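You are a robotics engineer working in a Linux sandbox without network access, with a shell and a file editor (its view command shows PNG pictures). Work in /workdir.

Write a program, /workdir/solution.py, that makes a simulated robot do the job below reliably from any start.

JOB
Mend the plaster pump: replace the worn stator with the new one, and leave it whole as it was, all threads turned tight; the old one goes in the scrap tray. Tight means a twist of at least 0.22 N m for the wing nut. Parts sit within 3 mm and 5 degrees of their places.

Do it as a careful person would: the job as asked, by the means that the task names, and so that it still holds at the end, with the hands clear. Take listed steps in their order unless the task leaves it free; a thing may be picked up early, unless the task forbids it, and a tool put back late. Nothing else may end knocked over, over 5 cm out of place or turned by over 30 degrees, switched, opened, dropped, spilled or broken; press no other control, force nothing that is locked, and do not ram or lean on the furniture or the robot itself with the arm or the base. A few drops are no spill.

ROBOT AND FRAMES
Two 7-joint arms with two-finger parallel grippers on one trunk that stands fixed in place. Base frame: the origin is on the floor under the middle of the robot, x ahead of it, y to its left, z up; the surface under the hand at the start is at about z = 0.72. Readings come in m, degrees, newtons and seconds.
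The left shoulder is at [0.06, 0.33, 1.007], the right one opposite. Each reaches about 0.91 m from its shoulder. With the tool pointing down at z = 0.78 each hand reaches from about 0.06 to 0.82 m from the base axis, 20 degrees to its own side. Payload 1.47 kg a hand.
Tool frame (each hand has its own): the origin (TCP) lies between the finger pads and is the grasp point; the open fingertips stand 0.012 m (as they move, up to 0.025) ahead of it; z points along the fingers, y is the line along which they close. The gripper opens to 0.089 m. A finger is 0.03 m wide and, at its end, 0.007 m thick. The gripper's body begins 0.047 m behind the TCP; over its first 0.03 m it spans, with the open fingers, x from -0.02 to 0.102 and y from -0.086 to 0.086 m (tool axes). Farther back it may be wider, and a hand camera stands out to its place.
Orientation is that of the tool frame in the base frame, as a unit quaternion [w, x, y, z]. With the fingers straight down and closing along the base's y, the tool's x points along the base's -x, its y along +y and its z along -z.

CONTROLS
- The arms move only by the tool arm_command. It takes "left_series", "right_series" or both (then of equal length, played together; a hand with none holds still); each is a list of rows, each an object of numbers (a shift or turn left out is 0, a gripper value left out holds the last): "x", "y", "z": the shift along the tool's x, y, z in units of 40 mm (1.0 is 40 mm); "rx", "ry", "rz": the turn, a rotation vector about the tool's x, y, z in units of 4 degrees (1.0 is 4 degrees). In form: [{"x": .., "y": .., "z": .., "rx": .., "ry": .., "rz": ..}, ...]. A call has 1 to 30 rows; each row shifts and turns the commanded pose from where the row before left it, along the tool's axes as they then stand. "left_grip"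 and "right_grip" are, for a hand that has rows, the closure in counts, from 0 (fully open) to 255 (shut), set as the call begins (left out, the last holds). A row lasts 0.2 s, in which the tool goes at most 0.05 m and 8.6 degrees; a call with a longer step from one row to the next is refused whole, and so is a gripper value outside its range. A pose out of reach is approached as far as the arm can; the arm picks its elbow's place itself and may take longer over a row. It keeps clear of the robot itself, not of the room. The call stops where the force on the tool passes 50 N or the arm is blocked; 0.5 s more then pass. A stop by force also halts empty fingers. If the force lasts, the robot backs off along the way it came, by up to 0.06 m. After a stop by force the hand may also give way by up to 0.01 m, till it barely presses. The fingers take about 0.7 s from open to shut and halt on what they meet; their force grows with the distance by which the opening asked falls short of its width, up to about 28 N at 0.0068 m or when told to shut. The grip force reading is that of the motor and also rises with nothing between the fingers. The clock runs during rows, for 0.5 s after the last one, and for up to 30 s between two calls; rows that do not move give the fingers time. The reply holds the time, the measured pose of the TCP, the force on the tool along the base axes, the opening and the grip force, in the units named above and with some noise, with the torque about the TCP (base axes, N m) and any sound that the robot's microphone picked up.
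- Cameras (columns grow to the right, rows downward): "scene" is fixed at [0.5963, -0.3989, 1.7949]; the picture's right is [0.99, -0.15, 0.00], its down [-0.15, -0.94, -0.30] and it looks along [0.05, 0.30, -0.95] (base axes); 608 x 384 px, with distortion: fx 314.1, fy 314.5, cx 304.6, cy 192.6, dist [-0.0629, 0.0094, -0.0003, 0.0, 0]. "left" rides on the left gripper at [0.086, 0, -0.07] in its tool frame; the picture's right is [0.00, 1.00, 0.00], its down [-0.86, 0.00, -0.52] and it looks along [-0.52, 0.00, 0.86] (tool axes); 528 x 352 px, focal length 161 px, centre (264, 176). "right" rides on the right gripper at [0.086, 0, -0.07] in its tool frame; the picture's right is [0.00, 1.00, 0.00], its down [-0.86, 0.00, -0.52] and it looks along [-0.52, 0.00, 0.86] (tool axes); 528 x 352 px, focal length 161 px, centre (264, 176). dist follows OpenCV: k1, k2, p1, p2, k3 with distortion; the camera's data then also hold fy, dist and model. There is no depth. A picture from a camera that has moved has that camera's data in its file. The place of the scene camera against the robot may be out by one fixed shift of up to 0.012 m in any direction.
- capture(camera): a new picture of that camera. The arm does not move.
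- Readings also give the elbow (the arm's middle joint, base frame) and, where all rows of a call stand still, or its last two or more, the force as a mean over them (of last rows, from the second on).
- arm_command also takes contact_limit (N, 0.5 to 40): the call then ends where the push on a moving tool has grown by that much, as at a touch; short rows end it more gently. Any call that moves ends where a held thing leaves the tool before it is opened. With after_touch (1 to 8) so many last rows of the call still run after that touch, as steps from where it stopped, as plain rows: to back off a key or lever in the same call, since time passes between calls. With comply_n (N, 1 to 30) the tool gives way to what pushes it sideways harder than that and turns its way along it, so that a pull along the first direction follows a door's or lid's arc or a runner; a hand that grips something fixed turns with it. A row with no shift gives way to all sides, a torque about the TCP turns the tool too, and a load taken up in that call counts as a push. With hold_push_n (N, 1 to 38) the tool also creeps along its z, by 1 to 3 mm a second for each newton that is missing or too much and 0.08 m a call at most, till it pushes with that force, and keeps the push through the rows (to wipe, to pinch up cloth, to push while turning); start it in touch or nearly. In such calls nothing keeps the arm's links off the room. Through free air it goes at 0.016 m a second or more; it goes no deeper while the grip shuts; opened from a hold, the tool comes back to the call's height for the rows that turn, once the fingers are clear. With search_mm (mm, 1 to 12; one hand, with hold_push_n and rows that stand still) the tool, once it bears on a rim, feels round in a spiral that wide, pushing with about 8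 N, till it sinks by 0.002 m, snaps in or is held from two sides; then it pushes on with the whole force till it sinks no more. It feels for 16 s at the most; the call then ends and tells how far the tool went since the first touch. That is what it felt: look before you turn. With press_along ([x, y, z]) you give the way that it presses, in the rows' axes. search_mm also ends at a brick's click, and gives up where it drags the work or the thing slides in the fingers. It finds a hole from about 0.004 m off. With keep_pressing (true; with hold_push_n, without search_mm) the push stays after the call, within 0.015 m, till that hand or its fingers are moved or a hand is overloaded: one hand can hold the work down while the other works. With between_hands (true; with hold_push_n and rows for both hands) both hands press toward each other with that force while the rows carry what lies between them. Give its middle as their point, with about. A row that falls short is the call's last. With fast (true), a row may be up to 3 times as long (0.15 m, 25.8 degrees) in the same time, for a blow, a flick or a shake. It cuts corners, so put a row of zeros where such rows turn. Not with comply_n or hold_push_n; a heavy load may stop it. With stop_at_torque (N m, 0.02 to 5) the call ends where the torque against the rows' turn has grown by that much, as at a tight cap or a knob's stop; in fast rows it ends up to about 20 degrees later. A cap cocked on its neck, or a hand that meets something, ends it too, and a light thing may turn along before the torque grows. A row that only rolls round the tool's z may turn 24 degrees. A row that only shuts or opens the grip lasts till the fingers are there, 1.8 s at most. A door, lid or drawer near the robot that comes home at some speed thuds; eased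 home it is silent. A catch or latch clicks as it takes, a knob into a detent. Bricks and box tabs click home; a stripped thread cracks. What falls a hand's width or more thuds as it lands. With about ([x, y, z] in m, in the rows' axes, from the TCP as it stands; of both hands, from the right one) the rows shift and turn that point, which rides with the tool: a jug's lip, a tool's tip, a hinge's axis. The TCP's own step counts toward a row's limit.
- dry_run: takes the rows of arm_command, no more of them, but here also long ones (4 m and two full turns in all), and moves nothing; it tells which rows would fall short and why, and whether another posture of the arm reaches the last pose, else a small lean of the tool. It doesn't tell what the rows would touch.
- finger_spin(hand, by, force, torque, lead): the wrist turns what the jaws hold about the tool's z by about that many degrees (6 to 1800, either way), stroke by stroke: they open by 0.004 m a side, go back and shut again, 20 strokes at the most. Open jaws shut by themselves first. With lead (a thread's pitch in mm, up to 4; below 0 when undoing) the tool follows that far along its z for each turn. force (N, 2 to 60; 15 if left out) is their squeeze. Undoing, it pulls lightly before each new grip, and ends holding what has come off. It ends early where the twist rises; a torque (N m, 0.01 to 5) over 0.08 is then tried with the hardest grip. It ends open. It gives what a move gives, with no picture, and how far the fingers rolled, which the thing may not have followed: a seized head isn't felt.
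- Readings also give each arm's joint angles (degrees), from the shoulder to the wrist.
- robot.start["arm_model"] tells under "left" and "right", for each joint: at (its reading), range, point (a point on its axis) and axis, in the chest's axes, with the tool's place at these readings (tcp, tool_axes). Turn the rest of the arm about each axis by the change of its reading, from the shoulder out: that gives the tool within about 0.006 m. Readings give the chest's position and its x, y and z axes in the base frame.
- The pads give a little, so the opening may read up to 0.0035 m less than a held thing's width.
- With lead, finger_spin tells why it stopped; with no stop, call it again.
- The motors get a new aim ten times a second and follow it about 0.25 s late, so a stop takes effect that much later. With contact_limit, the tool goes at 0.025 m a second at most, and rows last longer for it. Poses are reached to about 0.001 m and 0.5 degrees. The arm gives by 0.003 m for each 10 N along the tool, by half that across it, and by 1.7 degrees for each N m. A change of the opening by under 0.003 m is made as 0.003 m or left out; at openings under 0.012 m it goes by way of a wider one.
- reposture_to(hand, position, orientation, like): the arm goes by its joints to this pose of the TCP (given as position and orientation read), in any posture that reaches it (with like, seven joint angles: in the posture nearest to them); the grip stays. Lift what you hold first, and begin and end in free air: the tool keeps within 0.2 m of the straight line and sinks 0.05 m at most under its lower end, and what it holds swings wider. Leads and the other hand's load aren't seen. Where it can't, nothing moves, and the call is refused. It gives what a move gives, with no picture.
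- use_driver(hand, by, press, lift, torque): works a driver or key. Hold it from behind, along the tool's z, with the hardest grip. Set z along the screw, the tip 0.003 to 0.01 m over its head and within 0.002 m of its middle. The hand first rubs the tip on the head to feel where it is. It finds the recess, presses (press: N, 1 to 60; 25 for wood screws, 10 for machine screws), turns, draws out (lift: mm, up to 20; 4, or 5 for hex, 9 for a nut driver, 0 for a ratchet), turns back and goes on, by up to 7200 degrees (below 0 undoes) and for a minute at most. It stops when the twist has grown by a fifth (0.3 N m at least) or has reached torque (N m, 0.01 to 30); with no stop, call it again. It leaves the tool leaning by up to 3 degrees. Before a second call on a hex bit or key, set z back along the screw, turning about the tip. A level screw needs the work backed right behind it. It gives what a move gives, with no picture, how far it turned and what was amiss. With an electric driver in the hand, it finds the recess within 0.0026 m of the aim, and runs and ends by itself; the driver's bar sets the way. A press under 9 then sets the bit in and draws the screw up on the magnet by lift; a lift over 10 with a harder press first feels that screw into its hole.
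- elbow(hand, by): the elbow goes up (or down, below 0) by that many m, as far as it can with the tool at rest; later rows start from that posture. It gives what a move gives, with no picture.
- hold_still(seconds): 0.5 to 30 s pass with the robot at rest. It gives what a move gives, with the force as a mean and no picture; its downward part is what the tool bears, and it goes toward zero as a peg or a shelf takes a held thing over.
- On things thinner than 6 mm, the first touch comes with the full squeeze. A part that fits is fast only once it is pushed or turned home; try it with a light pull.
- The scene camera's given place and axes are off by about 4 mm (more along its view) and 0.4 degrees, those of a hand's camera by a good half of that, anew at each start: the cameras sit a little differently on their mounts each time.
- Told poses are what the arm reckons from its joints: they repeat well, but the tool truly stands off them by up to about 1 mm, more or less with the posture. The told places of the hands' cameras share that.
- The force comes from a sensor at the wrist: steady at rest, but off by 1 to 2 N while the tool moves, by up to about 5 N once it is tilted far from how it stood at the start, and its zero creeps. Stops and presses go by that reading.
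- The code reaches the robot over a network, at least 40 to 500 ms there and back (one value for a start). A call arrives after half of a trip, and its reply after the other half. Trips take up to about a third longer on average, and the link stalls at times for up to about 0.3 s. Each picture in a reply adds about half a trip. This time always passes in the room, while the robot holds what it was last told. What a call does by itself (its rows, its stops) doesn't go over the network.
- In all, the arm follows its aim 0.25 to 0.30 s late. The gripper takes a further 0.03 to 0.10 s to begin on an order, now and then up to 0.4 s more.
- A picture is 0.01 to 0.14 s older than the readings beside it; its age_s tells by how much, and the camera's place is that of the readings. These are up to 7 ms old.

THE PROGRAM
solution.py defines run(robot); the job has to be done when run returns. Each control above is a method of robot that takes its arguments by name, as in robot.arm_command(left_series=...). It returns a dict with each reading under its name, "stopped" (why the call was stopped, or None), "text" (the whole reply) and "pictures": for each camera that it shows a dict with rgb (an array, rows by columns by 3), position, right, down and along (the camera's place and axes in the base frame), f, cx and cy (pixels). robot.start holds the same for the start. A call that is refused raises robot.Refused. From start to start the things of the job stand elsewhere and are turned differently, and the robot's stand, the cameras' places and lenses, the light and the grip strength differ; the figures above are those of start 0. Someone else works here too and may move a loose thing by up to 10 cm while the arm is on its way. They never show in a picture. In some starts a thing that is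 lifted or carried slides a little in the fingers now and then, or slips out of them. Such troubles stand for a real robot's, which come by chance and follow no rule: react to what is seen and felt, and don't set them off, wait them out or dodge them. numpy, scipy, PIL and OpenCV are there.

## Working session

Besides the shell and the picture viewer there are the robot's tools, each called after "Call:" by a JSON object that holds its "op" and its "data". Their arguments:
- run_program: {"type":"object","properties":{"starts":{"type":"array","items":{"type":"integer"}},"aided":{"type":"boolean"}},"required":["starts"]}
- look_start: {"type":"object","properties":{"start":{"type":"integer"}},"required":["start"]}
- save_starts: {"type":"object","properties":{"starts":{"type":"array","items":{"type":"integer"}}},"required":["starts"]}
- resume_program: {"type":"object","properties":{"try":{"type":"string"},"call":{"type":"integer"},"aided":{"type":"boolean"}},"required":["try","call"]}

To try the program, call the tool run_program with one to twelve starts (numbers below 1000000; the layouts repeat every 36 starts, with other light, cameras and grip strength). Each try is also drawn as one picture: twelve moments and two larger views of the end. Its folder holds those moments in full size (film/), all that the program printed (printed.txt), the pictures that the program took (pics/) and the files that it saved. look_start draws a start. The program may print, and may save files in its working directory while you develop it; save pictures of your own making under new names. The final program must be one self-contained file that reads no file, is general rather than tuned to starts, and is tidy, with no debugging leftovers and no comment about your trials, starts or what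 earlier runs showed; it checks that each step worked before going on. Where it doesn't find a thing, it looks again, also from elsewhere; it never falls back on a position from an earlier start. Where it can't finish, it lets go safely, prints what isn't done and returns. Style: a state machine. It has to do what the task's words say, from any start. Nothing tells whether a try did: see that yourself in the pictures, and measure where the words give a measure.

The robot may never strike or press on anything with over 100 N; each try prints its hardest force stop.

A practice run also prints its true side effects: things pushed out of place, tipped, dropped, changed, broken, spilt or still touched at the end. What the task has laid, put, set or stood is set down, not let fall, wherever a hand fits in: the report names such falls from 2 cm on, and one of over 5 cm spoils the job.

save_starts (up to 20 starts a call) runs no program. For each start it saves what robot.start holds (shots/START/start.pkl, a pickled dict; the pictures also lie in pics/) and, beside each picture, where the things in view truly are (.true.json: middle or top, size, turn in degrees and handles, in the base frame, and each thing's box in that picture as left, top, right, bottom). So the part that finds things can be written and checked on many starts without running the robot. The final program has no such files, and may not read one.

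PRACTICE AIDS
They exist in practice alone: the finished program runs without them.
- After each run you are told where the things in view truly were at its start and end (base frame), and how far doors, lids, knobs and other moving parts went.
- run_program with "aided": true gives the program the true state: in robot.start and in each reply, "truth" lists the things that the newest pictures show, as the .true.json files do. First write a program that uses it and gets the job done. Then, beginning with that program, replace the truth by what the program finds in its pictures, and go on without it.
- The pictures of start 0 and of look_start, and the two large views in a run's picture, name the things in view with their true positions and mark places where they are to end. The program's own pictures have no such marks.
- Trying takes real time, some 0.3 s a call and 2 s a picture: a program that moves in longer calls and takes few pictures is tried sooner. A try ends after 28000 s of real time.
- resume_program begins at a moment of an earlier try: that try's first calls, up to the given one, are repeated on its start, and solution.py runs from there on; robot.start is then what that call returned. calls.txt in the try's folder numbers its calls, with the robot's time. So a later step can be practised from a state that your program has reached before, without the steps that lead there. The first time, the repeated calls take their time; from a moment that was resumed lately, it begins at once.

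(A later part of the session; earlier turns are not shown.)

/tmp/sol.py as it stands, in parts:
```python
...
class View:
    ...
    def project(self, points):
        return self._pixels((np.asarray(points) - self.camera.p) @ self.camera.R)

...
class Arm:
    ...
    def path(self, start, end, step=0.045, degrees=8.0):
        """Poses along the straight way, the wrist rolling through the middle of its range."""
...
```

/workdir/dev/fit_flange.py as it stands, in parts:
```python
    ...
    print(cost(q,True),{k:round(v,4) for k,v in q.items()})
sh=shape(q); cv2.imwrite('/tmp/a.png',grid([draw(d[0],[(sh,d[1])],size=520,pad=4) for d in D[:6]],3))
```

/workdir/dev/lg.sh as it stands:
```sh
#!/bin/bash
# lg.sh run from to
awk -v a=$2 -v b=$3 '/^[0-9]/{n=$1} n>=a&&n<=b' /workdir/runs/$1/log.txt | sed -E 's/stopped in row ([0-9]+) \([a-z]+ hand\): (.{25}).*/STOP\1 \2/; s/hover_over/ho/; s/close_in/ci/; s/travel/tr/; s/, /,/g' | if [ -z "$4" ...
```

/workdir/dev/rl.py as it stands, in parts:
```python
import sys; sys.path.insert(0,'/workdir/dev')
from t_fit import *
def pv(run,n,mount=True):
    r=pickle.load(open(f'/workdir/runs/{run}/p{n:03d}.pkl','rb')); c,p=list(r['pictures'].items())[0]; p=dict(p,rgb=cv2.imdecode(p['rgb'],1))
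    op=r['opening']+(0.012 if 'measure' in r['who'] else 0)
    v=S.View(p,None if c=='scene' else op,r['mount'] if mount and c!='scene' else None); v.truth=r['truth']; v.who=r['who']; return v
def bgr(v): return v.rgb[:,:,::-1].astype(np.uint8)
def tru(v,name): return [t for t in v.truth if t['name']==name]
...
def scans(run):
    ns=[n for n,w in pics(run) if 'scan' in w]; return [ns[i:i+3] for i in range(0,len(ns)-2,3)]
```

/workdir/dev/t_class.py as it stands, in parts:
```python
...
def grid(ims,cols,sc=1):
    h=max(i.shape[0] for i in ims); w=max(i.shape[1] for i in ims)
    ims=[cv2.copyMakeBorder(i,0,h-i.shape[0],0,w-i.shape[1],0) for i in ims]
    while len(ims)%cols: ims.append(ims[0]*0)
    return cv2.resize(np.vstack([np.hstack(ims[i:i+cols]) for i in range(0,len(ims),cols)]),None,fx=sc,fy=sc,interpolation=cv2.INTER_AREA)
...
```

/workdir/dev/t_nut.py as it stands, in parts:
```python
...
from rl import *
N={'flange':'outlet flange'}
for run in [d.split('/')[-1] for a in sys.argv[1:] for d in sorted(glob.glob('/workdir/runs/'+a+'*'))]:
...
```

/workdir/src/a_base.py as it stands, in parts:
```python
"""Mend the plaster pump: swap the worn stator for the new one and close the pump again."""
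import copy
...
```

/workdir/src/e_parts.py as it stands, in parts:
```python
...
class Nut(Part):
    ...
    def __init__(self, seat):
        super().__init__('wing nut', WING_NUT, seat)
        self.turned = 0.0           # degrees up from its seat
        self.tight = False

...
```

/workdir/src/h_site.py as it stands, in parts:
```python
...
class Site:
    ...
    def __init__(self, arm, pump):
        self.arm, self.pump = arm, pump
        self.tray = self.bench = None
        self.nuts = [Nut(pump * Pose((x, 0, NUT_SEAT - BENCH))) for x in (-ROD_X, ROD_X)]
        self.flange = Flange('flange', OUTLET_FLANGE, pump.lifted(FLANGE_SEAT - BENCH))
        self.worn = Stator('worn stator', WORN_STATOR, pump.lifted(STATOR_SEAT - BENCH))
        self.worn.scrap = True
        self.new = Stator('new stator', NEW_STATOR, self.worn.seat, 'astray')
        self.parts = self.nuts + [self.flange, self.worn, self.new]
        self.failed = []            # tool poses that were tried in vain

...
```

```bash
cd /workdir && cat > /tmp/v.py <<'EOF'
import sys; sys.path.insert(0,'/workdir/dev')
from rl import *
ims=[]
for st,after,name in ((10,194,'outlet flange'),(11,237,'new stator'),(12,111,'worn stator'),(13,202,'outlet flange'),(14,97,'outlet flange'),(15,286,'outlet flange'),(16,110,'worn stator'),(17,84,'wing nut')):
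    run=f'019_start{st}'; ns=[x for x in scans(run) if x[0]>after][0]
    for n in ns[:3]:
        v=pv(run,n); T=tru(v,name); im=bgr(v)
        if T:
            t=max(T,key=lambda t:t['centre'][2]); c=v.project(np.array(t['centre'])); c=np.clip(c,(130,110),(398,242)).astype(int); im=im[c[1]-110:c[1]+110,c[0]-130:c[0]+130]
        else: im=cv2.resize(im,(260,220))
        ims.append(im.copy()); cv2.putText(ims[-1],str(st),(3,15),0,0.6,(0,255,0),2)
    print(run,ns,T)
cv2.imwrite('/tmp/a.png',grid(ims,6))
EOF
python3 /tmp/v.py; dev/lg.sh 019_start10 124 210 | grep -v -E "align|scan" | cut -c1-170; dev/lg.sh 019_start10 240 250 j
```

```text
019_start10 [199, 201, 203] [{'name': 'outlet flange', 'centre': [0.46, -0.441, 0.747], 'size': [0.146, 0.062, 0.054], 'yaw': 4.0, 'tilt': 0, 'foot_top_z': [0.72, 0.774]}]
019_start11 [242, 244, 246] [{'name': 'new stator', 'centre': [0.859, 0.27, 0.744], 'size': [0.05, 0.05, 0.1], 'yaw': -48.0, 'tilt': 90, 'foot_top_z': [0.714, 0.775]}]
019_start12 [116, 118, 120] [{'name': 'worn stator', 'centre': [0.539, 0.078, 0.766], 'size': [0.05, 0.05, 0.1], 'yaw': -16.0, 'tilt': 67, 'foot_top_z': [0.721, 0.811]}]
019_start13 [207, 209, 211] [{'name': 'outlet flange', 'centre': [0.488, -0.296, 0.744], 'size': [0.146, 0.062, 0.054], 'yaw': -152.0, 'tilt': 111, 'foot_top_z': [0.706, 0.783]}]
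019_start14 [102, 104, 106] [{'name': 'outlet flange', 'centre': [0.582, 0.336, 0.747], 'size': [0.146, 0.062, 0.054], 'yaw': 4.0, 'tilt': 122, 'foot_top_z': [0.707, 0.788]}]
019_start15 [291, 293, 295] [{'name': 'outlet flange', 'centre': [0.689, 0.151, 0.744], 'size': [0.146, 0.062, 0.054], 'yaw': -4.0, 'tilt': 111, 'foot_top_z': [0.706, 0.783]}]
019_start16 [115, 117, 119] [{'name': 'worn stator', 'centre': [0.733, -0.115, 0.745], 'size': [0.05, 0.05, 0.1], 'yaw': -109.0, 'tilt': 90, 'foot_top_z': [0.712, 0.778]}]
019_start17 [89, 91, 93] [{'name': 'wing nut', 'centre': [0.604, -0.322, 0.731], 'size': [0.039, 0.017, 0.023], 'yaw': -78.0, 'tilt': 0, 'foot_top_z': [0.72, 0.743]}, {'name': 'wing nut', 'centre': [0.66, -0.208, 0.907], 'size': [0.039, 0.017, 0.023], 'yaw': 102.0, 'tilt': 0, 'foot_top_z': [0.896, 0.919]}]
124 t363 fit_stator/fit/over_seat/tr r15 [0.6549,-0.3579,0.9889] h2.3 l0 F [0.0,0.1,0.3] T-0.01 o0.0000  INJECTED DROP 
      # {'new s': [([0.79,-0.387,0.745],-100.0,90)]}
!!! fit_stator: the part slipped out of the fingers
125 t365 recover/release/jaws r2 [0.6549,-0.3579,0.9889] h2.3 l0 F [0.0,0.1,0.3] T-0.01 o0.0505   
126 t366 recover r2 [0.6557,-0.3575,1.0282] h2.3 l0 F [0.0,-0.1,0.1] T-0.01 o0.0505   
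155 t428 retrieve/pick/ci/tr r30 [0.7637,-0.3803,0.8082] h-9.7 l50 F [0.2,0.1,0.6] T0.00 o0.0887   
156 retrieve/pick/ci/look PIC
159 t434 retrieve/pick/ci r13 [0.764,-0.3806,0.7472] h-10.2 l50 F [-0.2,0.1,0.4] T0.01 o0.0887   
160 t436 retrieve/pick/take/jaws r2 [0.7638,-0.3811,0.7473] h-10.3 l50 F [0.0,-0.1,0.5] T0.04 o0.0495   
161 t439 retrieve/pick/feel r7 [0.7638,-0.3808,0.7771] h-10.2 l49 F [0.5,-0.2,-3.7] T0.03 o0.0495   
      # {'new s': [([0.79,-0.386,0.774],-100.0,90)]}
162 t445 retrieve/park/put_down/tr r24 [0.379,-0.2436,0.8439] h23.0 l41 F [-0.2,0.5,-3.5] T0.02 o0.0495   
      # {'new s': [([0.376,-0.246,0.817],-60.0,179)]}
163 retrieve/park/put_down/measure_load/look PIC
      # {'new s': [([0.377,-0.245,0.817],-60.0,179)]}
      # {'new s': [([0.375,-0.246,0.795],-60.0,179)]}
      # {'new s': [([0.375,-0.248,0.794],-60.0,179)]}
166 t452 retrieve/park/put_down/feel r18 [0.3769,-0.2459,0.7974] h23.0 l39 F [-0.2,0.4,-3.1] T0.03 o0.0495  STOP15 the force on the tool cha
      # {'new s': [([0.375,-0.247,0.77],-60.0,180)]}
167 t454 retrieve/park/put_down/let_go/release/jaws r2 [0.3768,-0.2459,0.7974] h23.0 l39 F [-0.2,0.5,0.5] T0.03 o0.0887   
168 t455 retrieve/park/put_down/let_go r3 [0.3767,-0.246,0.8575] h23.0 l39 F [-0.1,0.4,0.4] T0.01 o0.0887   
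169 t458 fit_stator/fit/pick/ci/tr r10 [0.3747,-0.2462,0.8651] h15.2 l0 F [-0.1,0.2,-0.1] T0.00 o0.0887   
170 fit_stator/fit/pick/ci/look PIC
173 t465 fit_stator/fit/pick/ci r12 [0.375,-0.2466,0.8046] h15.1 l0 F [0.3,0.2,0.2] T-0.01 o0.0887   
174 t467 fit_stator/fit/pick/take/jaws r2 [0.3749,-0.2464,0.805] h14.9 l0 F [0.4,1.0,0.4] T0.01 o0.0485   
175 t470 fit_stator/fit/pick/feel r7 [0.3746,-0.2463,0.8351] h14.9 l0 F [0.3,0.2,-3.8] T-0.01 o0.0485   
      # {'new s': [([0.375,-0.247,0.8],-60.0,180)]}
176 fit_stator/fit/over_seat/measure_load/look PIC
177 t475 fit_stator/fit/over_seat/tr r19 [0.6575,-0.2116,0.9485] h14.9 l1 F [-0.1,-0.1,-3.9] T0.00 o0.0485   
      # {'new s': [([0.658,-0.212,0.913],-60.0,179)]}
178 fit_stator/fit/over_seat/measure_load/look PIC
      # {'new s': [([0.657,-0.212,0.913],-60.0,180)]}
179 t478 fit_stator/fit/over_seat/tr r5 [0.658,-0.2119,0.9358] h14.9 l1 F [0.1,0.1,-3.7] T0.00 o0.0485   
      # {'new s': [([0.658,-0.213,0.901],-60.0,180)]}
      # {'new s': [([0.658,-0.212,0.901],-60.0,180)]}
182 t488 fit_stator/fit/push_home/feel r29 [0.6585,-0.2105,0.8313] h15.1 l0 F [-0.2,-0.3,-2.0] T-0.01 o0.0485  STOP29 the force on the tool cha
      # {'new s': [([0.658,-0.211,0.796],-60.0,180)]}
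183 fit_stator/fit/push_home/measure_load/look PIC
184 t490 fit_stator/fit/push_home/let_go/release/jaws r2 [0.6582,-0.2101,0.8314] h14.6 l0 F [-0.1,0.4,0.4] T0.00 o0.0887   
185 t492 fit_stator/fit/push_home/let_go r3 [0.6577,-0.2104,0.8906] h14.6 l0 F [-0.2,0.0,0.0] T-0.01 o0.0887   
186 t495 fit_flange/fit/pick/ci/tr r12 [0.4804,-0.3524,0.8031] h-30.2 l0 F [-0.1,0.2,0.2] T-0.01 o0.0887   
187 fit_flange/fit/pick/ci/look PIC
190 t502 fit_flange/fit/pick/ci r13 [0.4802,-0.352,0.7428] h-29.5 l0 F [0.1,0.1,0.4] T0.00 o0.0887   
191 t504 fit_flange/fit/pick/take/jaws r2 [0.4804,-0.3522,0.743] h-29.5 l0 F [0.3,0.5,0.5] T0.02 o0.0620   
      # {'outle': [([0.48,-0.353,0.747],-30.0,0)]}
192 t506 fit_flange/fit/pick/feel r7 [0.48,-0.3521,0.7726] h-29.5 l0 F [-0.1,0.5,-2.5] T-0.02 o0.0620   
      # {'outle': [([0.48,-0.353,0.777],-30.0,0)]}
193 fit_flange/fit/over_seat/measure_load/look PIC
!!! inject flange 13 16
194 t515 fit_flange/fit/over_seat/tr r16 [0.6567,-0.2108,0.9249] h-45.2 l1 F [0.0,0.5,0.2] T-0.02 o0.0000  INJECTED DROP 
      # {'outle': [([0.46,-0.441,0.747],4.0,0)]}
!!! fit_flange: the part slipped out of the fingers
195 t517 recover/release/jaws r2 [0.6567,-0.2108,0.9249] h-45.2 l1 F [0.0,0.4,0.4] T-0.02 o0.0508   
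196 t519 recover r3 [0.6569,-0.2103,0.9649] h-45.2 l1 F [0.2,0.0,0.1] T-0.01 o0.0508   
!!! fit_flange: the hand cannot get at the flange
240 t589 recover r3 [0.5123,-0.3498,1.2902] h-122.5 l1 F [0.0,0.3,0.4] T0.00 o0.0887 J [-4,26,4,22,-3,132,121]  ['right hand out of reach,approached as far as the arm can: row 1 (row 1: the arm is stretched; short by 0.013 m and 0
!!! fit_flange: the hand cannot get at the flange
241 t591 recover/release/jaws r2 [0.5124,-0.3499,1.2902] h-122.5 l1 F [0.0,0.3,0.4] T0.00 o0.0887 J [-4,26,4,22,-3,132,121]  
242 t592 recover r3 [0.5123,-0.3499,1.2903] h-122.5 l1 F [0.1,0.3,0.3] T0.00 o0.0887 J [-4,26,4,22,-3,132,121]  ['right hand out of reach,approached as far as the arm can: row 1 (row 1: the arm is stretched; short by 0.013 m and 0
!!! fit_flange: the hand cannot get at the flange
243 t593 recover/release/jaws r2 [0.5123,-0.3499,1.2902] h-122.5 l1 F [0.0,0.3,0.1] T0.00 o0.0887 J [-4,26,4,22,-3,132,121]  
244 t594 recover r3 [0.5111,-0.3501,1.291] h-122.5 l1 F [-0.1,0.5,0.3] T0.01 o0.0887 J [-4,26,4,21,-3,133,121]  ['right hand out of reach,approached as far as the arm can: row 1 (row 1: the arm is stretched; short by 0.013 m and 0
!!! fit_flange: the hand cannot get at the flange
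!!! not done: flange on,nuts tight
245 t596 give_up/release/jaws r2 [0.5112,-0.3501,1.291] h-122.5 l1 F [-0.2,0.3,0.3] T0.00 o0.0887 J [-4,26,4,21,-3,133,121]  
246 t603 give_up r30 [0.5167,-0.3536,0.7322] h-122.8 l0 F [-0.7,0.3,4.3] T-0.01 o0.0895 J [-2,24,-1,131,1,26,119] STOP30 the force on the tool pas
!!! give_up: the arm was stopped (STOP30 the force on the tool pas
```

View /tmp/a.png

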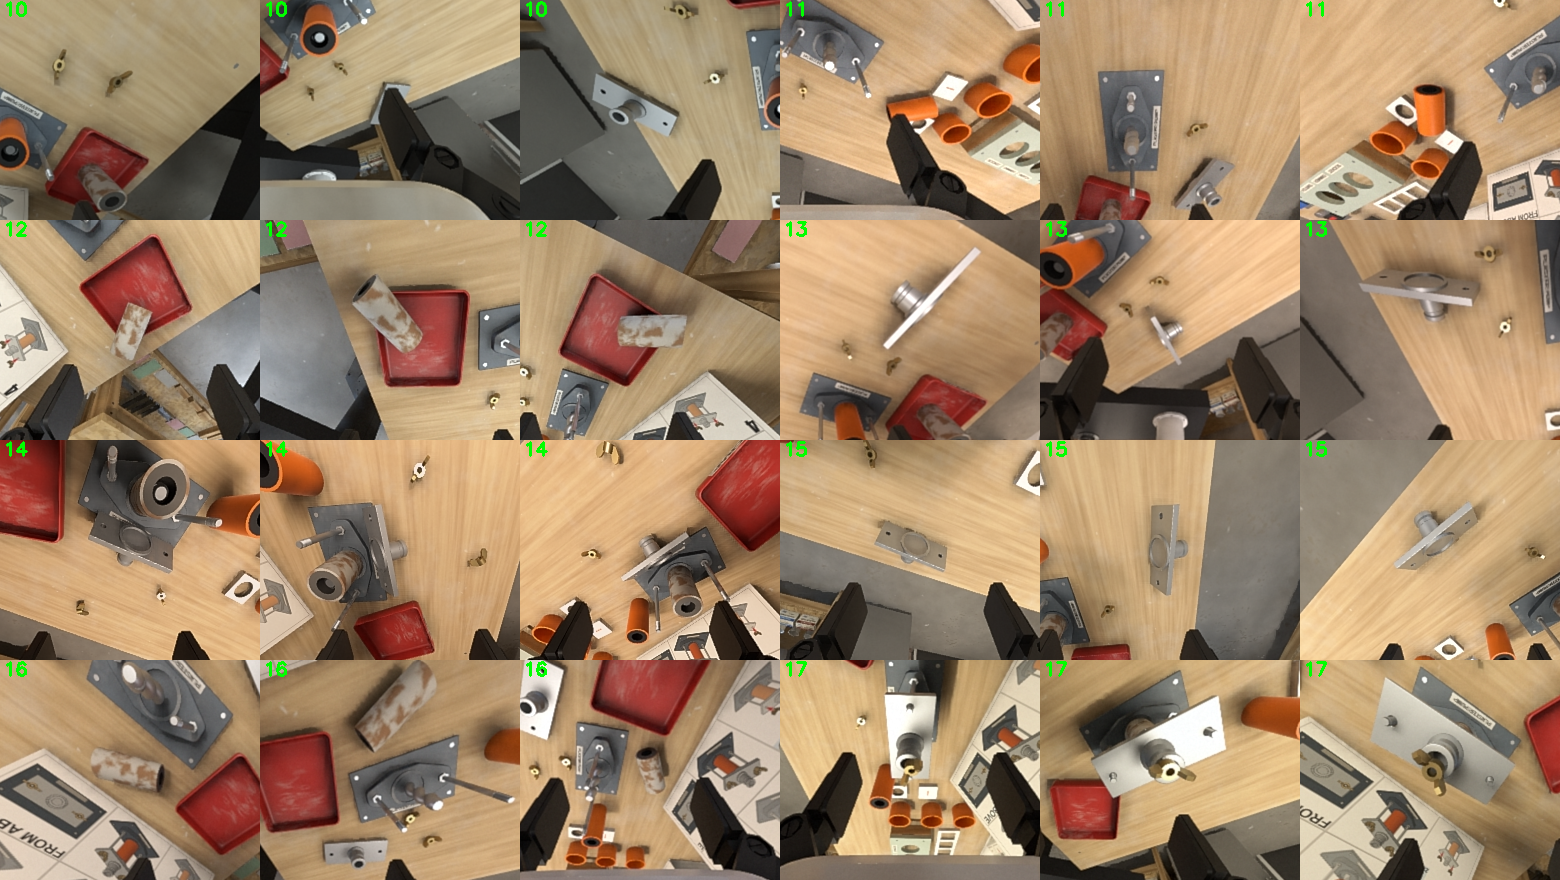

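```bash
cd /workdir && for a in "11 79 200" "13 81 140" "14 80 97" "15 80 280" "17 44 84"; do set -- $a; echo == $1; dev/lg.sh 019_start$1 $2 $3 | grep -v -E "align|scan|recover|/tr r|look" | sed -E "s/F \[[^]]*\] T[-0-9.]*//; s/retrieve.//" | cut -c1-150 | grep -v -E "^ +# \{'(outle|worn|new s)" | head -24; done
```

```text
== 11
      # {'wing ': [([0.613,0.192,0.731],-60.0,0),([0.464,0.229,0.728],-87.0,90)]}
!!! unscrew_nut: the part slipped out of the fingers
!!!  the wing nut is not where it was
!!!  the wing nut is not where it was
!!!  the wing nut is not where it was
!!!  the wing nut is not where it was
183 t470 pick/ci r13 [0.4587,0.2297,0.7453] h2.7 l0  o0.0508   
184 t472 pick/take/jaws r2 [0.4587,0.2297,0.7455] h2.7 l0  o0.0384   
      # {'wing ': [([0.613,0.192,0.731],-60.0,0),([0.464,0.23,0.728],-88.0,90)]}
185 t474 pick/feel r7 [0.4583,0.2295,0.7756] h2.7 l0  o0.0384   
      # {'wing ': [([0.613,0.192,0.731],-60.0,0),([0.464,0.23,0.758],-88.0,90)]}
      # {'wing ': [([0.613,0.192,0.731],-60.0,0),([0.489,0.167,0.776],-28.0,89)]}
      # {'wing ': [([0.613,0.192,0.731],-60.0,0),([0.49,0.167,0.756],-27.0,89)]}
      # {'wing ': [([0.613,0.192,0.731],-60.0,0),([0.49,0.168,0.756],-28.0,89)]}
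189 t484 park/put_down/feel r18 [0.4867,0.1622,0.7456] h62.7 l0  o0.0384  STOP16 the force on the tool cha
      # {'wing ': [([0.613,0.192,0.731],-60.0,0),([0.489,0.167,0.728],-28.0,90)]}
190 t486 park/put_down/let_go/release/jaws r2 [0.4867,0.1622,0.7455] h62.7 l0  o0.0508   
      # {'wing ': [([0.613,0.192,0.731],-60.0,0),([0.489,0.167,0.728],-27.0,90)]}
191 t487 park/put_down/let_go r4 [0.4861,0.1629,0.8052] h62.7 l0  o0.0508   
== 13
      # {'wing ': [([0.606,-0.265,0.731],-90.0,0),([0.564,-0.215,0.728],15.0,90)]}
!!! unscrew_nut: the part slipped out of the fingers
!!!  the wing nut is not where it was
136 t385 pick/ci r13 [0.5649,-0.218,0.7488] h-72.0 l30  o0.0509   
137 t386 pick/take/jaws r2 [0.565,-0.2184,0.7488] h-72.1 l30  o0.0387   
      # {'wing ': [([0.606,-0.265,0.731],-90.0,0),([0.564,-0.214,0.728],15.0,90)]}
138 t388 pick/feel r7 [0.5649,-0.2187,0.7789] h-72.1 l30  o0.0387   
      # {'wing ': [([0.606,-0.265,0.731],-90.0,0),([0.564,-0.215,0.758],15.0,90)]}
      # {'wing ': [([0.606,-0.265,0.731],-90.0,0),([0.555,-0.199,0.87],164.0,21)]}
      # {'wing ': [([0.606,-0.265,0.731],-90.0,0),([0.533,-0.193,0.777],-146.0,5)]}
== 14
      # {'wing ': [([0.563,0.29,0.731],-60.0,0),([0.696,0.279,0.731],-44.0,0)]}
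!!! unscrew_nut: the part slipped out of the fingers
93 t294 lift_flange/pick/ci r12 [0.5642,0.4152,0.8648] h0.0 l0  o0.0888   
94 t296 lift_flange/pick/take/jaws r2 [0.5636,0.415,0.8645] h0.0 l0  o0.0621   
96 t299 lift_flange/pick/feel r7 [0.5646,0.4155,0.8951] h0.0 l0  o0.0621   
!!! inject flange 4 16
!!! lift_flange: the part slipped out of the fingers
== 15
      # {'wing ': [([0.567,0.292,0.731],-60.0,0),([0.551,0.489,0.731],-149.0,180)]}
!!! unscrew_nut: the part slipped out of the fingers
!!!  the wing nut is not where it was
!!!  the hand cannot get at the wing nut
!!!  the wing nut is not to be found
!!!  the hand cannot get at the wing nut
!!!  the hand cannot get at the wing nut
!!!  the hand cannot get at the wing nut
== 17
      # {'wing ': [([0.604,-0.322,0.731],-78.0,0),([0.699,-0.253,0.867],-45.0,0)]}
!!! unscrew_nut: the part slipped out of the fingers
57 t174 unscrew_nut/ci r13 [0.6984,-0.252,0.8939] h-45.4 l0  o0.0508   
58 t180 unscrew_nut/screw/roll r23 [0.6989,-0.2524,0.8949] h106.7 l0  o0.0044   
      # {'wing ': [([0.604,-0.322,0.731],-78.0,0),([0.699,-0.253,0.868],107.0,0)]}
59 t183 unscrew_nut/screw/roll r11 [0.6992,-0.2522,0.8949] h-73.2 l0  o0.0508   
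60 t187 unscrew_nut/screw/roll r11 [0.6986,-0.2528,0.8951] h107.0 l0  o0.0044   
      # {'wing ': [([0.604,-0.322,0.731],-78.0,0),([0.699,-0.253,0.869],-73.0,0)]}
61 t190 unscrew_nut/screw/roll r11 [0.6986,-0.2515,0.895] h-73.5 l0  o0.0508   
62 t194 unscrew_nut/screw/roll r11 [0.6986,-0.2523,0.8955] h106.9 l0  o0.0044   
      # {'wing ': [([0.604,-0.322,0.731],-78.0,0),([0.699,-0.253,0.869],107.0,0)]}
63 t197 unscrew_nut/screw/roll r11 [0.6989,-0.2519,0.8961] h-73.3 l0  o0.0504   
64 t201 unscrew_nut/screw/roll r11 [0.6989,-0.2528,0.8968] h106.7 l0  o0.0044   
      # {'wing ': [([0.604,-0.322,0.731],-78.0,0),([0.699,-0.253,0.87],-73.0,0)]}
65 t205 unscrew_nut/screw/roll r11 [0.6987,-0.2523,0.8963] h-73.3 l0  o0.0508   
66 t208 unscrew_nut/screw/roll r11 [0.6988,-0.2527,0.8972] h106.8 l0  o0.0044   
      # {'wing ': [([0.604,-0.322,0.731],-78.0,0),([0.699,-0.253,0.87],107.0,0)]}
67 t212 unscrew_nut/screw/roll r11 [0.6991,-0.2523,0.8969] h-73.3 l0  o0.0512   
68 t215 unscrew_nut/screw/roll r11 [0.6989,-0.2529,0.898] h106.8 l0  o0.0044   
      # {'wing ': [([0.604,-0.322,0.731],-78.0,0),([0.699,-0.253,0.871],-73.0,0)]}
69 t219 unscrew_nut/screw/roll r11 [0.6985,-0.2517,0.8982] h-73.5 l0  o0.0504   
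70 t222 unscrew_nut/screw/roll r11 [0.6987,-0.2523,0.8988] h106.8 l0  o0.0044   
      # {'wing ': [([0.604,-0.322,0.731],-78.0,0),([0.699,-0.253,0.872],107.0,0)]}
71 t226 unscrew_nut/screw/roll r11 [0.6981,-0.253,0.898] h-73.3 l0  o0.0504   
```

```bash
cd /workdir; ls; wc -l src/*; cat src/a_base.py src/b_view.py src/c_shape.py
```

```text
all.txt
dev
pics
runs
shots
solution.py
src
start0
  104 src/a_base.py
  127 src/b_view.py
  218 src/c_shape.py
   83 src/d_find.py
  211 src/e_parts.py
  153 src/f_arm.py
   54 src/g_room.py
  286 src/h_site.py
  292 src/i_job.py
 1528 total
"""Mend the plaster pump: swap the worn stator for the new one and close the pump again."""
import copy
import functools
import math
from collections import namedtuple

import cv2
import numpy as np
from scipy import ndimage
from scipy.spatial.transform import Rotation

# ---------------------------------------------------------------- sizes (m)

BENCH = 0.72                    # height of the bench top
ROD_X = 0.058                   # tie rods, from the pump's middle
ROD_TOP = BENCH + 0.149
STATOR_R, STATOR_H = 0.025, 0.100
STATOR_SEAT = BENCH + 0.026     # underside of a fitted stator
FLANGE_SEAT = BENCH + 0.122     # underside of the fitted flange's ring
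PLATE_TOP, SPOUT_TOP = 0.014, 0.054     # above the flange's underside
PLATE_WIDTH = 0.0616
NUT_SEAT = FLANGE_SEAT + PLATE_TOP
WING_THICKNESS = 0.0044
PITCH = 0.00125                 # of the rods' thread
THREAD = 6 * 360                # degrees from a nut's seat to the end of the thread
TRAY_FLOOR = BENCH + 0.004

UP = np.array([0.0, 0.0, 1.0])


# ---------------------------------------------------------------- geometry

def turn(axis, degrees):
    """Rotation matrix about a coordinate axis ('x', 'y' or 'z')."""
    return Rotation.from_euler(axis, degrees, degrees=True).as_matrix()


def from_rotvec(vector):
    return cv2.Rodrigues(np.asarray(vector, float))[0]


def wrap(degrees, period=360.0):
    return (degrees + period / 2) % period - period / 2


def bearing(vector):
    return math.degrees(math.atan2(vector[1], vector[0]))


def at_height(point, z):
    return np.array([point[0], point[1], z])


def apart(a, b):
    """Horizontal distance."""
    return math.hypot(a[0] - b[0], a[1] - b[1])


class Pose:
    """A place and an orientation."""

    def __init__(self, p, R=None):
        self.p = np.array(p, float)
        self.R = np.eye(3) if R is None else np.array(R, float)

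    @classmethod
    def upright(cls, point, z, yaw=0.0):
        return cls(at_height(point, z), turn('z', yaw))

    def __call__(self, points):
        return np.asarray(points) @ self.R.T + self.p

    def __mul__(self, other):
        return Pose(self(other.p), self.R @ other.R)

    def inverse(self):
        return Pose(-self.R.T @ self.p, self.R.T)

    def shifted(self, shift):
        return Pose(self.p + shift, self.R)

    def lifted(self, height):
        return self.shifted(UP * height)

    def turned(self, point, axis, degrees):
        """Turned about an axis through a point."""
        R = from_rotvec(np.asarray(axis) * math.radians(degrees))
        return Pose(R @ (self.p - point) + point, R @ self.R)

    @property
    def yaw(self):
        return bearing(self.R[:, 0])

    @property
    def lean(self):
        """Angle between its z and the vertical, either way up."""
        return math.degrees(math.acos(min(1.0, abs(self.R[2, 2]))))


def tool_pose(point, heading, pitch=0.0):
    """Fingers down, the camera toward `heading`; with pitch the fingers swing that way too."""
    return Pose(point, turn('z', heading) @ turn('x', 180) @ turn('y', pitch))


# ---------------------------------------------------------------- pictures

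HAND_CAMERA = Pose([0.086, 0.0, -0.07], np.array([[0, 1, 0], [-0.857, 0, -0.516], [-0.516, 0, 0.857]]).T)


def fingertip(opening):
    """How far the fingertips stand ahead of the TCP."""
    return float(np.interp(opening, [0.03, 0.05, 0.062, 0.089], [0.0246, 0.0226, 0.0204, 0.012]))


class View:
    """A picture with its camera, its colour classes and its edges."""

    def __init__(self, picture, opening=None, mount=None):
        self.rgb = np.asarray(picture['rgb'], np.float32)
        self.size = np.array(self.rgb.shape[1::-1])
        self.focal = np.array([picture['f'], picture.get('fy') or picture['f']], float)
        self.centre = np.array([picture['cx'], picture['cy']], float) - 0.5
        self.dist = picture.get('dist')
        self.told = Pose(picture['position'], np.array([picture[k] for k in ('right', 'down', 'along')], float).T)
        self.remount(np.zeros(6) if mount is None else mount)
        self.usable = np.ones(self.rgb.shape[:2], np.uint8)
        if opening is not None:
            self._mask_gripper(opening)
        self._classify()
        self._tensors = {}

    def remount(self, mount):
        """Correct the told camera place by a shift and a turn in the camera's own axes."""
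        self.camera = self.told * Pose(mount[:3], from_rotvec(mount[3:]))

    def _pixels(self, local):
        depth = np.maximum(local[..., 2:], 1e-3)
        xy = local[..., :2] / depth
        if self.dist is not None:
            k1, k2, p1, p2, k3 = self.dist[:5]
            x, y = xy[..., 0], xy[..., 1]
            r2 = np.minimum(x * x + y * y, 3.0)
            radial = 1 + r2 * (k1 + r2 * (k2 + r2 * k3))
            xy = np.stack([x * radial + 2 * p1 * x * y + p2 * (r2 + 2 * x * x),
                           y * radial + 2 * p2 * x * y + p1 * (r2 + 2 * y * y)], -1)
        return xy * self.focal + self.centre

    def project(self, points):
        return self._pixels((np.asarray(points) - self.camera.p) @ self.camera.R)

    def on_plane(self, pixels, z):
        """Where the rays through these pixels meet the level plane at height z."""
        pixels = np.asarray(pixels, float).reshape(-1, 2)
        xy = (pixels - self.centre) / self.focal
        if self.dist is not None:
            xy = cv2.undistortPoints(xy[:, None], np.eye(3), np.asarray(self.dist, float))[:, 0]
        rays = np.c_[xy, np.ones(len(xy))] @ self.camera.R.T
        return self.camera.p + rays * ((z - self.camera.p[2]) / np.minimum(rays[:, 2:], -1e-3))

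    def read(self, image, pixels):
        """The image's values at the nearest pixels."""
        index = np.clip(np.rint(pixels), 0, self.size - 1).astype(np.intp)
        return image[index[..., 1], index[..., 0]]

    def sees(self, pixels):
        inside = np.all((pixels >= 2) & (pixels <= self.size - 3), axis=-1)
        return inside & (self.read(self.usable, pixels) > 0)

    def _mask_gripper(self, opening):
        half, tip = opening / 2, fingertip(opening) + 0.005
        for side in (-1, 1):
            corners = [(x, side * y, z) for x in (-0.02, 0.021)
                       for y, z in ((half - 0.004, tip), (half + 0.012, tip), (half - 0.004, -0.045),
                                    (half + 0.05, -0.025), (half + 0.06, -0.045))]
            outline = self._pixels(HAND_CAMERA.inverse()(corners)).astype(np.int32)
            cv2.fillConvexPoly(self.usable, cv2.convexHull(outline), 0)
        self.usable[int(self.centre[1] + 0.66 * self.focal[1]):] = 0

    def mask(self, prisms, margin=3):
        """A copy of the view that is blind where these prisms stand."""
        hidden = np.zeros_like(self.usable)
        for prism in prisms:
            pixels = np.clip(self.project(prism.corners), -2000, 2000)
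            cv2.fillConvexPoly(hidden, cv2.convexHull(np.rint(pixels).astype(np.int32)), 1)
        view = copy.copy(self)
        view.usable = self.usable & (1 - cv2.dilate(hidden, np.ones((2 * margin + 1,) * 2, np.uint8)))
        return view

    def _classify(self):
        """Colour classes, judged against the wood of the bench so that a colour cast drops out."""
        logs = np.log(cv2.GaussianBlur(self.rgb, (0, 0), 0.7) + 6)
        features = np.dstack([logs[..., 0] - logs[..., 1], logs[..., 1] - logs[..., 2], logs[..., 1]])
        grid = np.stack(np.meshgrid(np.arange(0.3, 1.0, 0.01), np.arange(-0.7, 0.7, 0.01), BENCH), -1)
        pixels = self.project(grid.reshape(-1, 3))
        found = self.read(features, pixels[self.sees(pixels)])
        found = found[(abs(found[:, 0] - 0.21) < 0.19) & (abs(found[:, 1] - 0.38) < 0.2) & (found[:, 2] > 4.3)]
        wood = np.median(found, axis=0) if len(found) > 30 else np.array([0.19, 0.34, 5.1])
        redder, yellower, lighter = np.moveaxis(features - wood, -1, 0)
        warmer = redder + yellower
        self.wood = (warmer > -0.17) & (abs(redder) < 0.13) & (yellower < 0.17) & (lighter > -1.6)
        self.grey = warmer < -0.22
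        self.slate = (warmer < -0.4) & (lighter < -0.15)
        self.black = (warmer < -0.1) & (lighter < -0.45) | (warmer < 0.25) & (lighter < -0.85)
        self.dull = self.grey | self.black
        self.orange = (redder > 0.2) & (yellower > 0.12)
        self.red = (redder > 0.3) & (yellower < 0.1)
        self.warm = (abs(redder - 0.02) < 0.17) & (yellower > 0.0) & ((lighter < -0.2) | (yellower > 0.1))

    def speck(self):
        """Small things: what differs from most of what lies within a few centimetres of it."""
        window = 2 * int(np.clip(0.025 * self.focal[0] / (self.camera.p[2] - BENCH), 3, 40)) + 1
        around = cv2.medianBlur(self.rgb.astype(np.uint8), window)
        change = np.log((cv2.GaussianBlur(self.rgb, (0, 0), 0.5) + 12) / (around + 12.0))
        return np.maximum(abs(change).max(-1), 1.5 * np.ptp(change, axis=-1)) > 0.2

    @property
    def brass(self):
        return self.speck & self.warm

    def tensor(self, blur):
        """Structure tensor (xx, xy, yy) of the colours' relative change per pixel."""
        if blur not in self._tensors:
            logs = np.log(cv2.GaussianBlur(self.rgb, (0, 0), 0.6) + 12)
            dx, dy = cv2.Sobel(logs, -1, 1, 0) / 8, cv2.Sobel(logs, -1, 0, 1) / 8
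            tensor = np.dstack([(dx * dx).sum(-1), (dx * dy).sum(-1), (dy * dy).sum(-1)])
            tensor /= (tensor[..., 0] + tensor[..., 2] + 0.09 ** 2)[..., None]
            self._tensors[blur] = cv2.GaussianBlur(tensor, (0, 0), blur)
        return self._tensors[blur]


# ---------------------------------------------------------------- shapes

def circle(radius, x=0.0, corners=20):
    angles = np.arange(corners) * 2 * np.pi / corners
    return np.c_[x + radius * np.cos(angles), radius * np.sin(angles)]


def rectangle(length, width):
    return np.array([(1, 1), (-1, 1), (-1, -1), (1, -1)]) * (length / 2, width / 2)


class Prism:
    """A convex outline drawn out from `low` to `high`; `faint` ones hide things but show no edges."""

    def __init__(self, outline, low, high, pose=None, faint=False):
        pose = pose or Pose((0, 0, 0))
        self.outline, self.low, self.high, self.pose, self.faint = outline, low, high, pose, faint
        count = len(outline)
        bottom, top = (pose(np.c_[outline, np.full(count, z)]) for z in (low, high))
        along = np.roll(bottom, -1, 0) - bottom
        up = pose.R[:, 2]
        sides = np.cross(along, up)
        sides /= np.linalg.norm(sides, axis=1, keepdims=True)
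        self.corners = np.r_[bottom, top]
        self.normals = np.r_[sides, [up, -up]]
        self.offsets = np.r_[(sides * bottom).sum(1), up @ top[0], -up @ bottom[0]]
        rounded = count > 8
        self.lines = []     # (from, to, the two faces' normals, shows only as an outline)
        for i in range(count):
            j = (i + 1) % count
            self.lines += [(top[i], top[j], up, sides[i], False), (bottom[i], bottom[j], -up, sides[i], False),
                           (bottom[j], top[j], sides[i], sides[j], rounded)]

    def placed(self, pose):
        return Prism(self.outline, self.low, self.high, pose * self.pose, self.faint)

    def blocks(self, points, eye):
        """Which of the lines from these points to the eye run through the prism."""
        start = points @ self.normals.T - self.offsets + 0.0002
        rate = (eye - points) @ self.normals.T
        with np.errstate(divide='ignore', invalid='ignore'):
            cut = -start / rate
        enter = np.where(rate < 0, cut, 0).max(1)
        leave = np.where(rate >= 0, cut, 1).min(1)
        return enter < leave

    def distance(self, points):
        """Roughly how far points lie outside (below 0: inside)."""
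        return (points @ self.normals.T - self.offsets).max(-1)


class Shape:
    """Prisms, and rings (radius, x, z, facing) drawn on their level faces, as sampled edges."""

    def __init__(self, prisms, rings=(), spacing=0.003):
        self.prisms, self.rings = prisms, list(rings)
        lines = [line for prism in prisms if not prism.faint for line in prism.lines]
        for radius, x, z, facing in rings:
            ring = np.c_[circle(radius, x), np.full(20, z)]
            lines += [(a, b, UP * facing, UP * facing, False) for a, b in zip(ring, np.roll(ring, -1, 0))]
        samples = []
        for a, b, first, second, outline_only in lines:
            length = np.linalg.norm(b - a)
            count = max(1, round(length / spacing))
            samples += [np.r_[a + (b - a) * (k + 0.5) / count, (b - a) / length, first, second, outline_only]
                        for k in range(count)]
        samples = np.array(samples)
        self.points, self.tangents, self.first, self.second = np.split(samples[:, :12], 4, axis=1)
        self.outline_only = samples[:, 12] > 0
        self.corners = np.concatenate([prism.corners for prism in prisms])

    def placed(self, pose):
        return [prism.placed(pose) for prism in self.prisms]

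    def edges(self, pose, view, hiders=()):
        """The edge samples that the view should show: their indices, pixels and image normals."""
        eye = pose.inverse()(view.camera.p)
        sight = eye - self.points
        first, second = (sight * self.first).sum(1) > 0, (sight * self.second).sum(1) > 0
        index = np.flatnonzero((first ^ second) | (first & second & ~self.outline_only))
        for prism in self.prisms:
            index = index[~prism.blocks(self.points[index], eye)]
        for prism in hiders:
            index = index[~prism.blocks(pose(self.points[index]), view.camera.p)]
        pixels = view.project(pose(self.points[index]))
        along = view.project(pose(self.points[index] + 0.001 * self.tangents[index])) - pixels
        length = np.linalg.norm(along, axis=1, keepdims=True)
        keep = view.sees(pixels) & (length[:, 0] > 0.35 * np.median(length) if len(index) else False)
        return index[keep], pixels[keep], (along[keep] / length[keep])[:, ::-1] * (1, -1)


WING = np.array([(0.005, 0.003), (0.011, 0.003), (0.0195, 0.012), (0.0195, 0.019), (0.0165, 0.023),
                 (0.012, 0.0215), (0.005, 0.012)])
NUT = Shape([Prism(circle(0.0084), 0, 0.013)]
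            + [Prism(WING, -WING_THICKNESS / 2, WING_THICKNESS / 2, Pose((0, 0, 0), turn('z', yaw) @ turn('x', 90)))
               for yaw in (0, 180)],
            rings=[(0.004, 0, 0.013, 1), (0.004, 0, 0, -1)], spacing=0.0015)
FLANGE = Shape([Prism(rectangle(0.146, PLATE_WIDTH), 0.0045, PLATE_TOP),
                Prism(circle(0.020), PLATE_TOP, PLATE_TOP + 0.003, faint=True),
                Prism(circle(0.015), PLATE_TOP, SPOUT_TOP - 0.016, faint=True),
                Prism(circle(0.016), SPOUT_TOP - 0.016, SPOUT_TOP),
                Prism(circle(0.029), 0, 0.0045, faint=True)],
               rings=[(0.0103, 0, SPOUT_TOP, 1), (0.0052, ROD_X, PLATE_TOP, 1), (0.0052, -ROD_X, PLATE_TOP, 1)])
STATOR = Shape([Prism(circle(STATOR_R, corners=24), 0, STATOR_H)],
               rings=[(radius, 0, z, facing) for radius in (0.0218, 0.0118) for z, facing in ((STATOR_H, 1), (0, -1))])
TRAY = Shape([Prism(rectangle(0.004, 0.16) + (x, 0), 0, 0.035) for x in (-0.073, 0.073)]
             + [Prism(rectangle(0.15, 0.004) + (0, y), 0, 0.035) for y in (-0.078, 0.078)])
FRAME = Shape([Prism(rectangle(0.19, 0.11), 0, 0.008),
               Prism(rectangle(0.14, 0.05), 0.008, 0.026, faint=True),
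               Prism(circle(0.011), 0.026, 0.115, faint=True)]
              + [Prism(circle(0.004, x, 10), 0.026, ROD_TOP - BENCH, faint=True) for x in (-ROD_X, ROD_X)])
PUMP = Shape(FRAME.prisms + FLANGE.placed(Pose(UP * (FLANGE_SEAT - BENCH)))
             + [Prism(circle(STATOR_R), 0.026, 0.122, faint=True)]
             + [Prism(rectangle(0.041, 0.017), 0, 0.023, Pose((x, 0, NUT_SEAT - BENCH)), faint=True)
                for x in (-ROD_X, ROD_X)],
             rings=[(0.0103, 0, FLANGE_SEAT - BENCH + SPOUT_TOP, 1)])


# ---------------------------------------------------------------- fitting shapes to pictures

LEVEL = (0, 1, 5)               # a pose's freedoms: shifts along and turns about x, y, z
FREE = (0, 1, 2, 3, 4, 5)


def edge_response(view, pixels, normals, blur):
    """From -1 to 1: how well the picture's edges at these pixels run across the normals."""
    xx, xy, yy = np.moveaxis(view.read(view.tensor(blur), pixels), -1, 0)
    nx, ny = normals[..., 0], normals[..., 1]
    return ((xx - yy) * (nx * nx - ny * ny) + 4 * xy * nx * ny) * view.sees(pixels)


def sweep(shape, poses, views, reach, step, hiders=(), blur=1.5, axes=np.eye(3)):
    """Slide each pose about along the first two axes; returns each one's best (score, pose), best first."""
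    line = np.arange(-round(reach / step), round(reach / step) + 1) * step
    shifts = np.array([(x, y, 0.0) for x in line for y in line]) @ axes.T
    results = []
    for pose in poses:
        total, count = np.zeros(len(shifts)), 1
        for view in views:
            index, _, normals = shape.edges(pose, view, hiders)
            thin = slice(None, None, max(1, len(index) // 90))
            points = pose(shape.points[index[thin]])
            total += edge_response(view, view.project(points + shifts[:, None]), normals[thin], blur).sum(1)
            count += len(points)
        best = int(np.argmax(total))
        results.append((total[best] / max(count, 40), pose.shifted(shifts[best])))
    return sorted(results, key=lambda result: -result[0])


def find_edges(view, pixels, normals, reach):
    """Offsets along the normals to the nearest strong edges, and their contrasts."""
    steps = np.arange(-reach - 1, reach + 1.01, 0.25)
    tangents = normals[:, ::-1] * (1, -1)
    profile = 0
    for aside in (-0.7, 0.0, 0.7):
        spots = (pixels + aside * tangents)[:, None] + steps[:, None] * normals[:, None]
        profile = profile + cv2.remap(view.rgb, spots.astype(np.float32), None, cv2.INTER_LINEAR) / 3
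    slope = np.linalg.norm(ndimage.gaussian_filter1d(profile, 2.0, axis=1, order=1), axis=-1) * 4
    slope /= profile.mean((1, 2))[:, None] + 15
    inner = slope[:, 1:-1]
    peak = (inner >= slope[:, :-2]) & (inner > slope[:, 2:]) & (abs(steps[1:-1]) <= reach)
    merit = np.where(peak, np.minimum(inner, 0.5) * np.exp(-0.5 * (steps[1:-1] / reach) ** 2), 0)
    rows, best = np.arange(len(pixels)), merit.argmax(1) + 1
    before, at, after = (slope[rows, best + k] for k in (-1, 0, 1))
    fine = np.clip(0.5 * (before - after) / np.minimum(before - 2 * at + after, -1e-9), -1, 1)
    return steps[best] + 0.25 * fine, np.where(merit.max(1) > 0, at, 0)


def nudged(pose, change, axes):
    return Pose(pose.p + axes @ change[:3], from_rotvec(axes @ change[3:]) @ pose.R)


def refine(shape, pose, views, freedoms=LEVEL, hiders=(), mount=None, reaches=(3, 2.5, 2, 1.5), axes=np.eye(3)):
    """Pull the shape's edges onto the pictures' edges; returns the pose and the share that lie on one.

    With `mount` (changed in place) the hand camera's seat on the gripper is fitted along with it."""
    count = len(freedoms) + (0 if mount is None else 6)
    matched = 0.0
    for reach in reaches:
        normal, gradient = np.eye(count) * 1e3, np.zeros(count)
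        normal[:len(freedoms), :len(freedoms)] *= np.diag([30 if k < 3 else 0.03 for k in freedoms])
        hits = []
        for view in views:
            index, pixels, normals = shape.edges(pose, view, hiders)
            if len(index) < 5:
                continue
            offsets, contrast = find_edges(view, pixels, normals, reach)
            slack = max(1.0, 0.0009 * view.focal[0] / np.linalg.norm(view.camera.p - pose.p))
            hits.append((contrast > 0.06) & (abs(offsets) < slack))
            weights = np.minimum(contrast / 0.2, 1) ** 2 / (1 + (offsets / (0.35 * reach)) ** 2)
            points = shape.points[index]
            moved = [view.project(nudged(pose, 1e-5 * np.eye(6)[k], axes)(points)) for k in freedoms]
            if mount is not None:
                for change in 1e-5 * np.eye(6):
                    view.remount(mount + change)
                    moved.append(view.project(pose(points)))
                view.remount(mount)
            jacobian = ((np.array(moved) - pixels) * normals).sum(-1).T / 1e-5
            normal += jacobian.T @ (jacobian * weights[:, None])
            gradient += jacobian.T @ (weights * offsets)
        if not hits:
            return pose, 0.0
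        if mount is not None:
            prior = 4.0 / np.array([0.003] * 3 + [0.005] * 3) ** 2
            normal[-6:, -6:] += np.diag(prior)
            gradient[-6:] -= prior * mount
        step = np.linalg.solve(normal, gradient)
        change = np.zeros(6)
        change[list(freedoms)] = step[:len(freedoms)]
        pose = nudged(pose, change, axes)
        if mount is not None:
            mount += step[-6:]
            for view in views:
                view.remount(mount)
        matched = float(np.concatenate(hits).mean())
    return pose, matched
```

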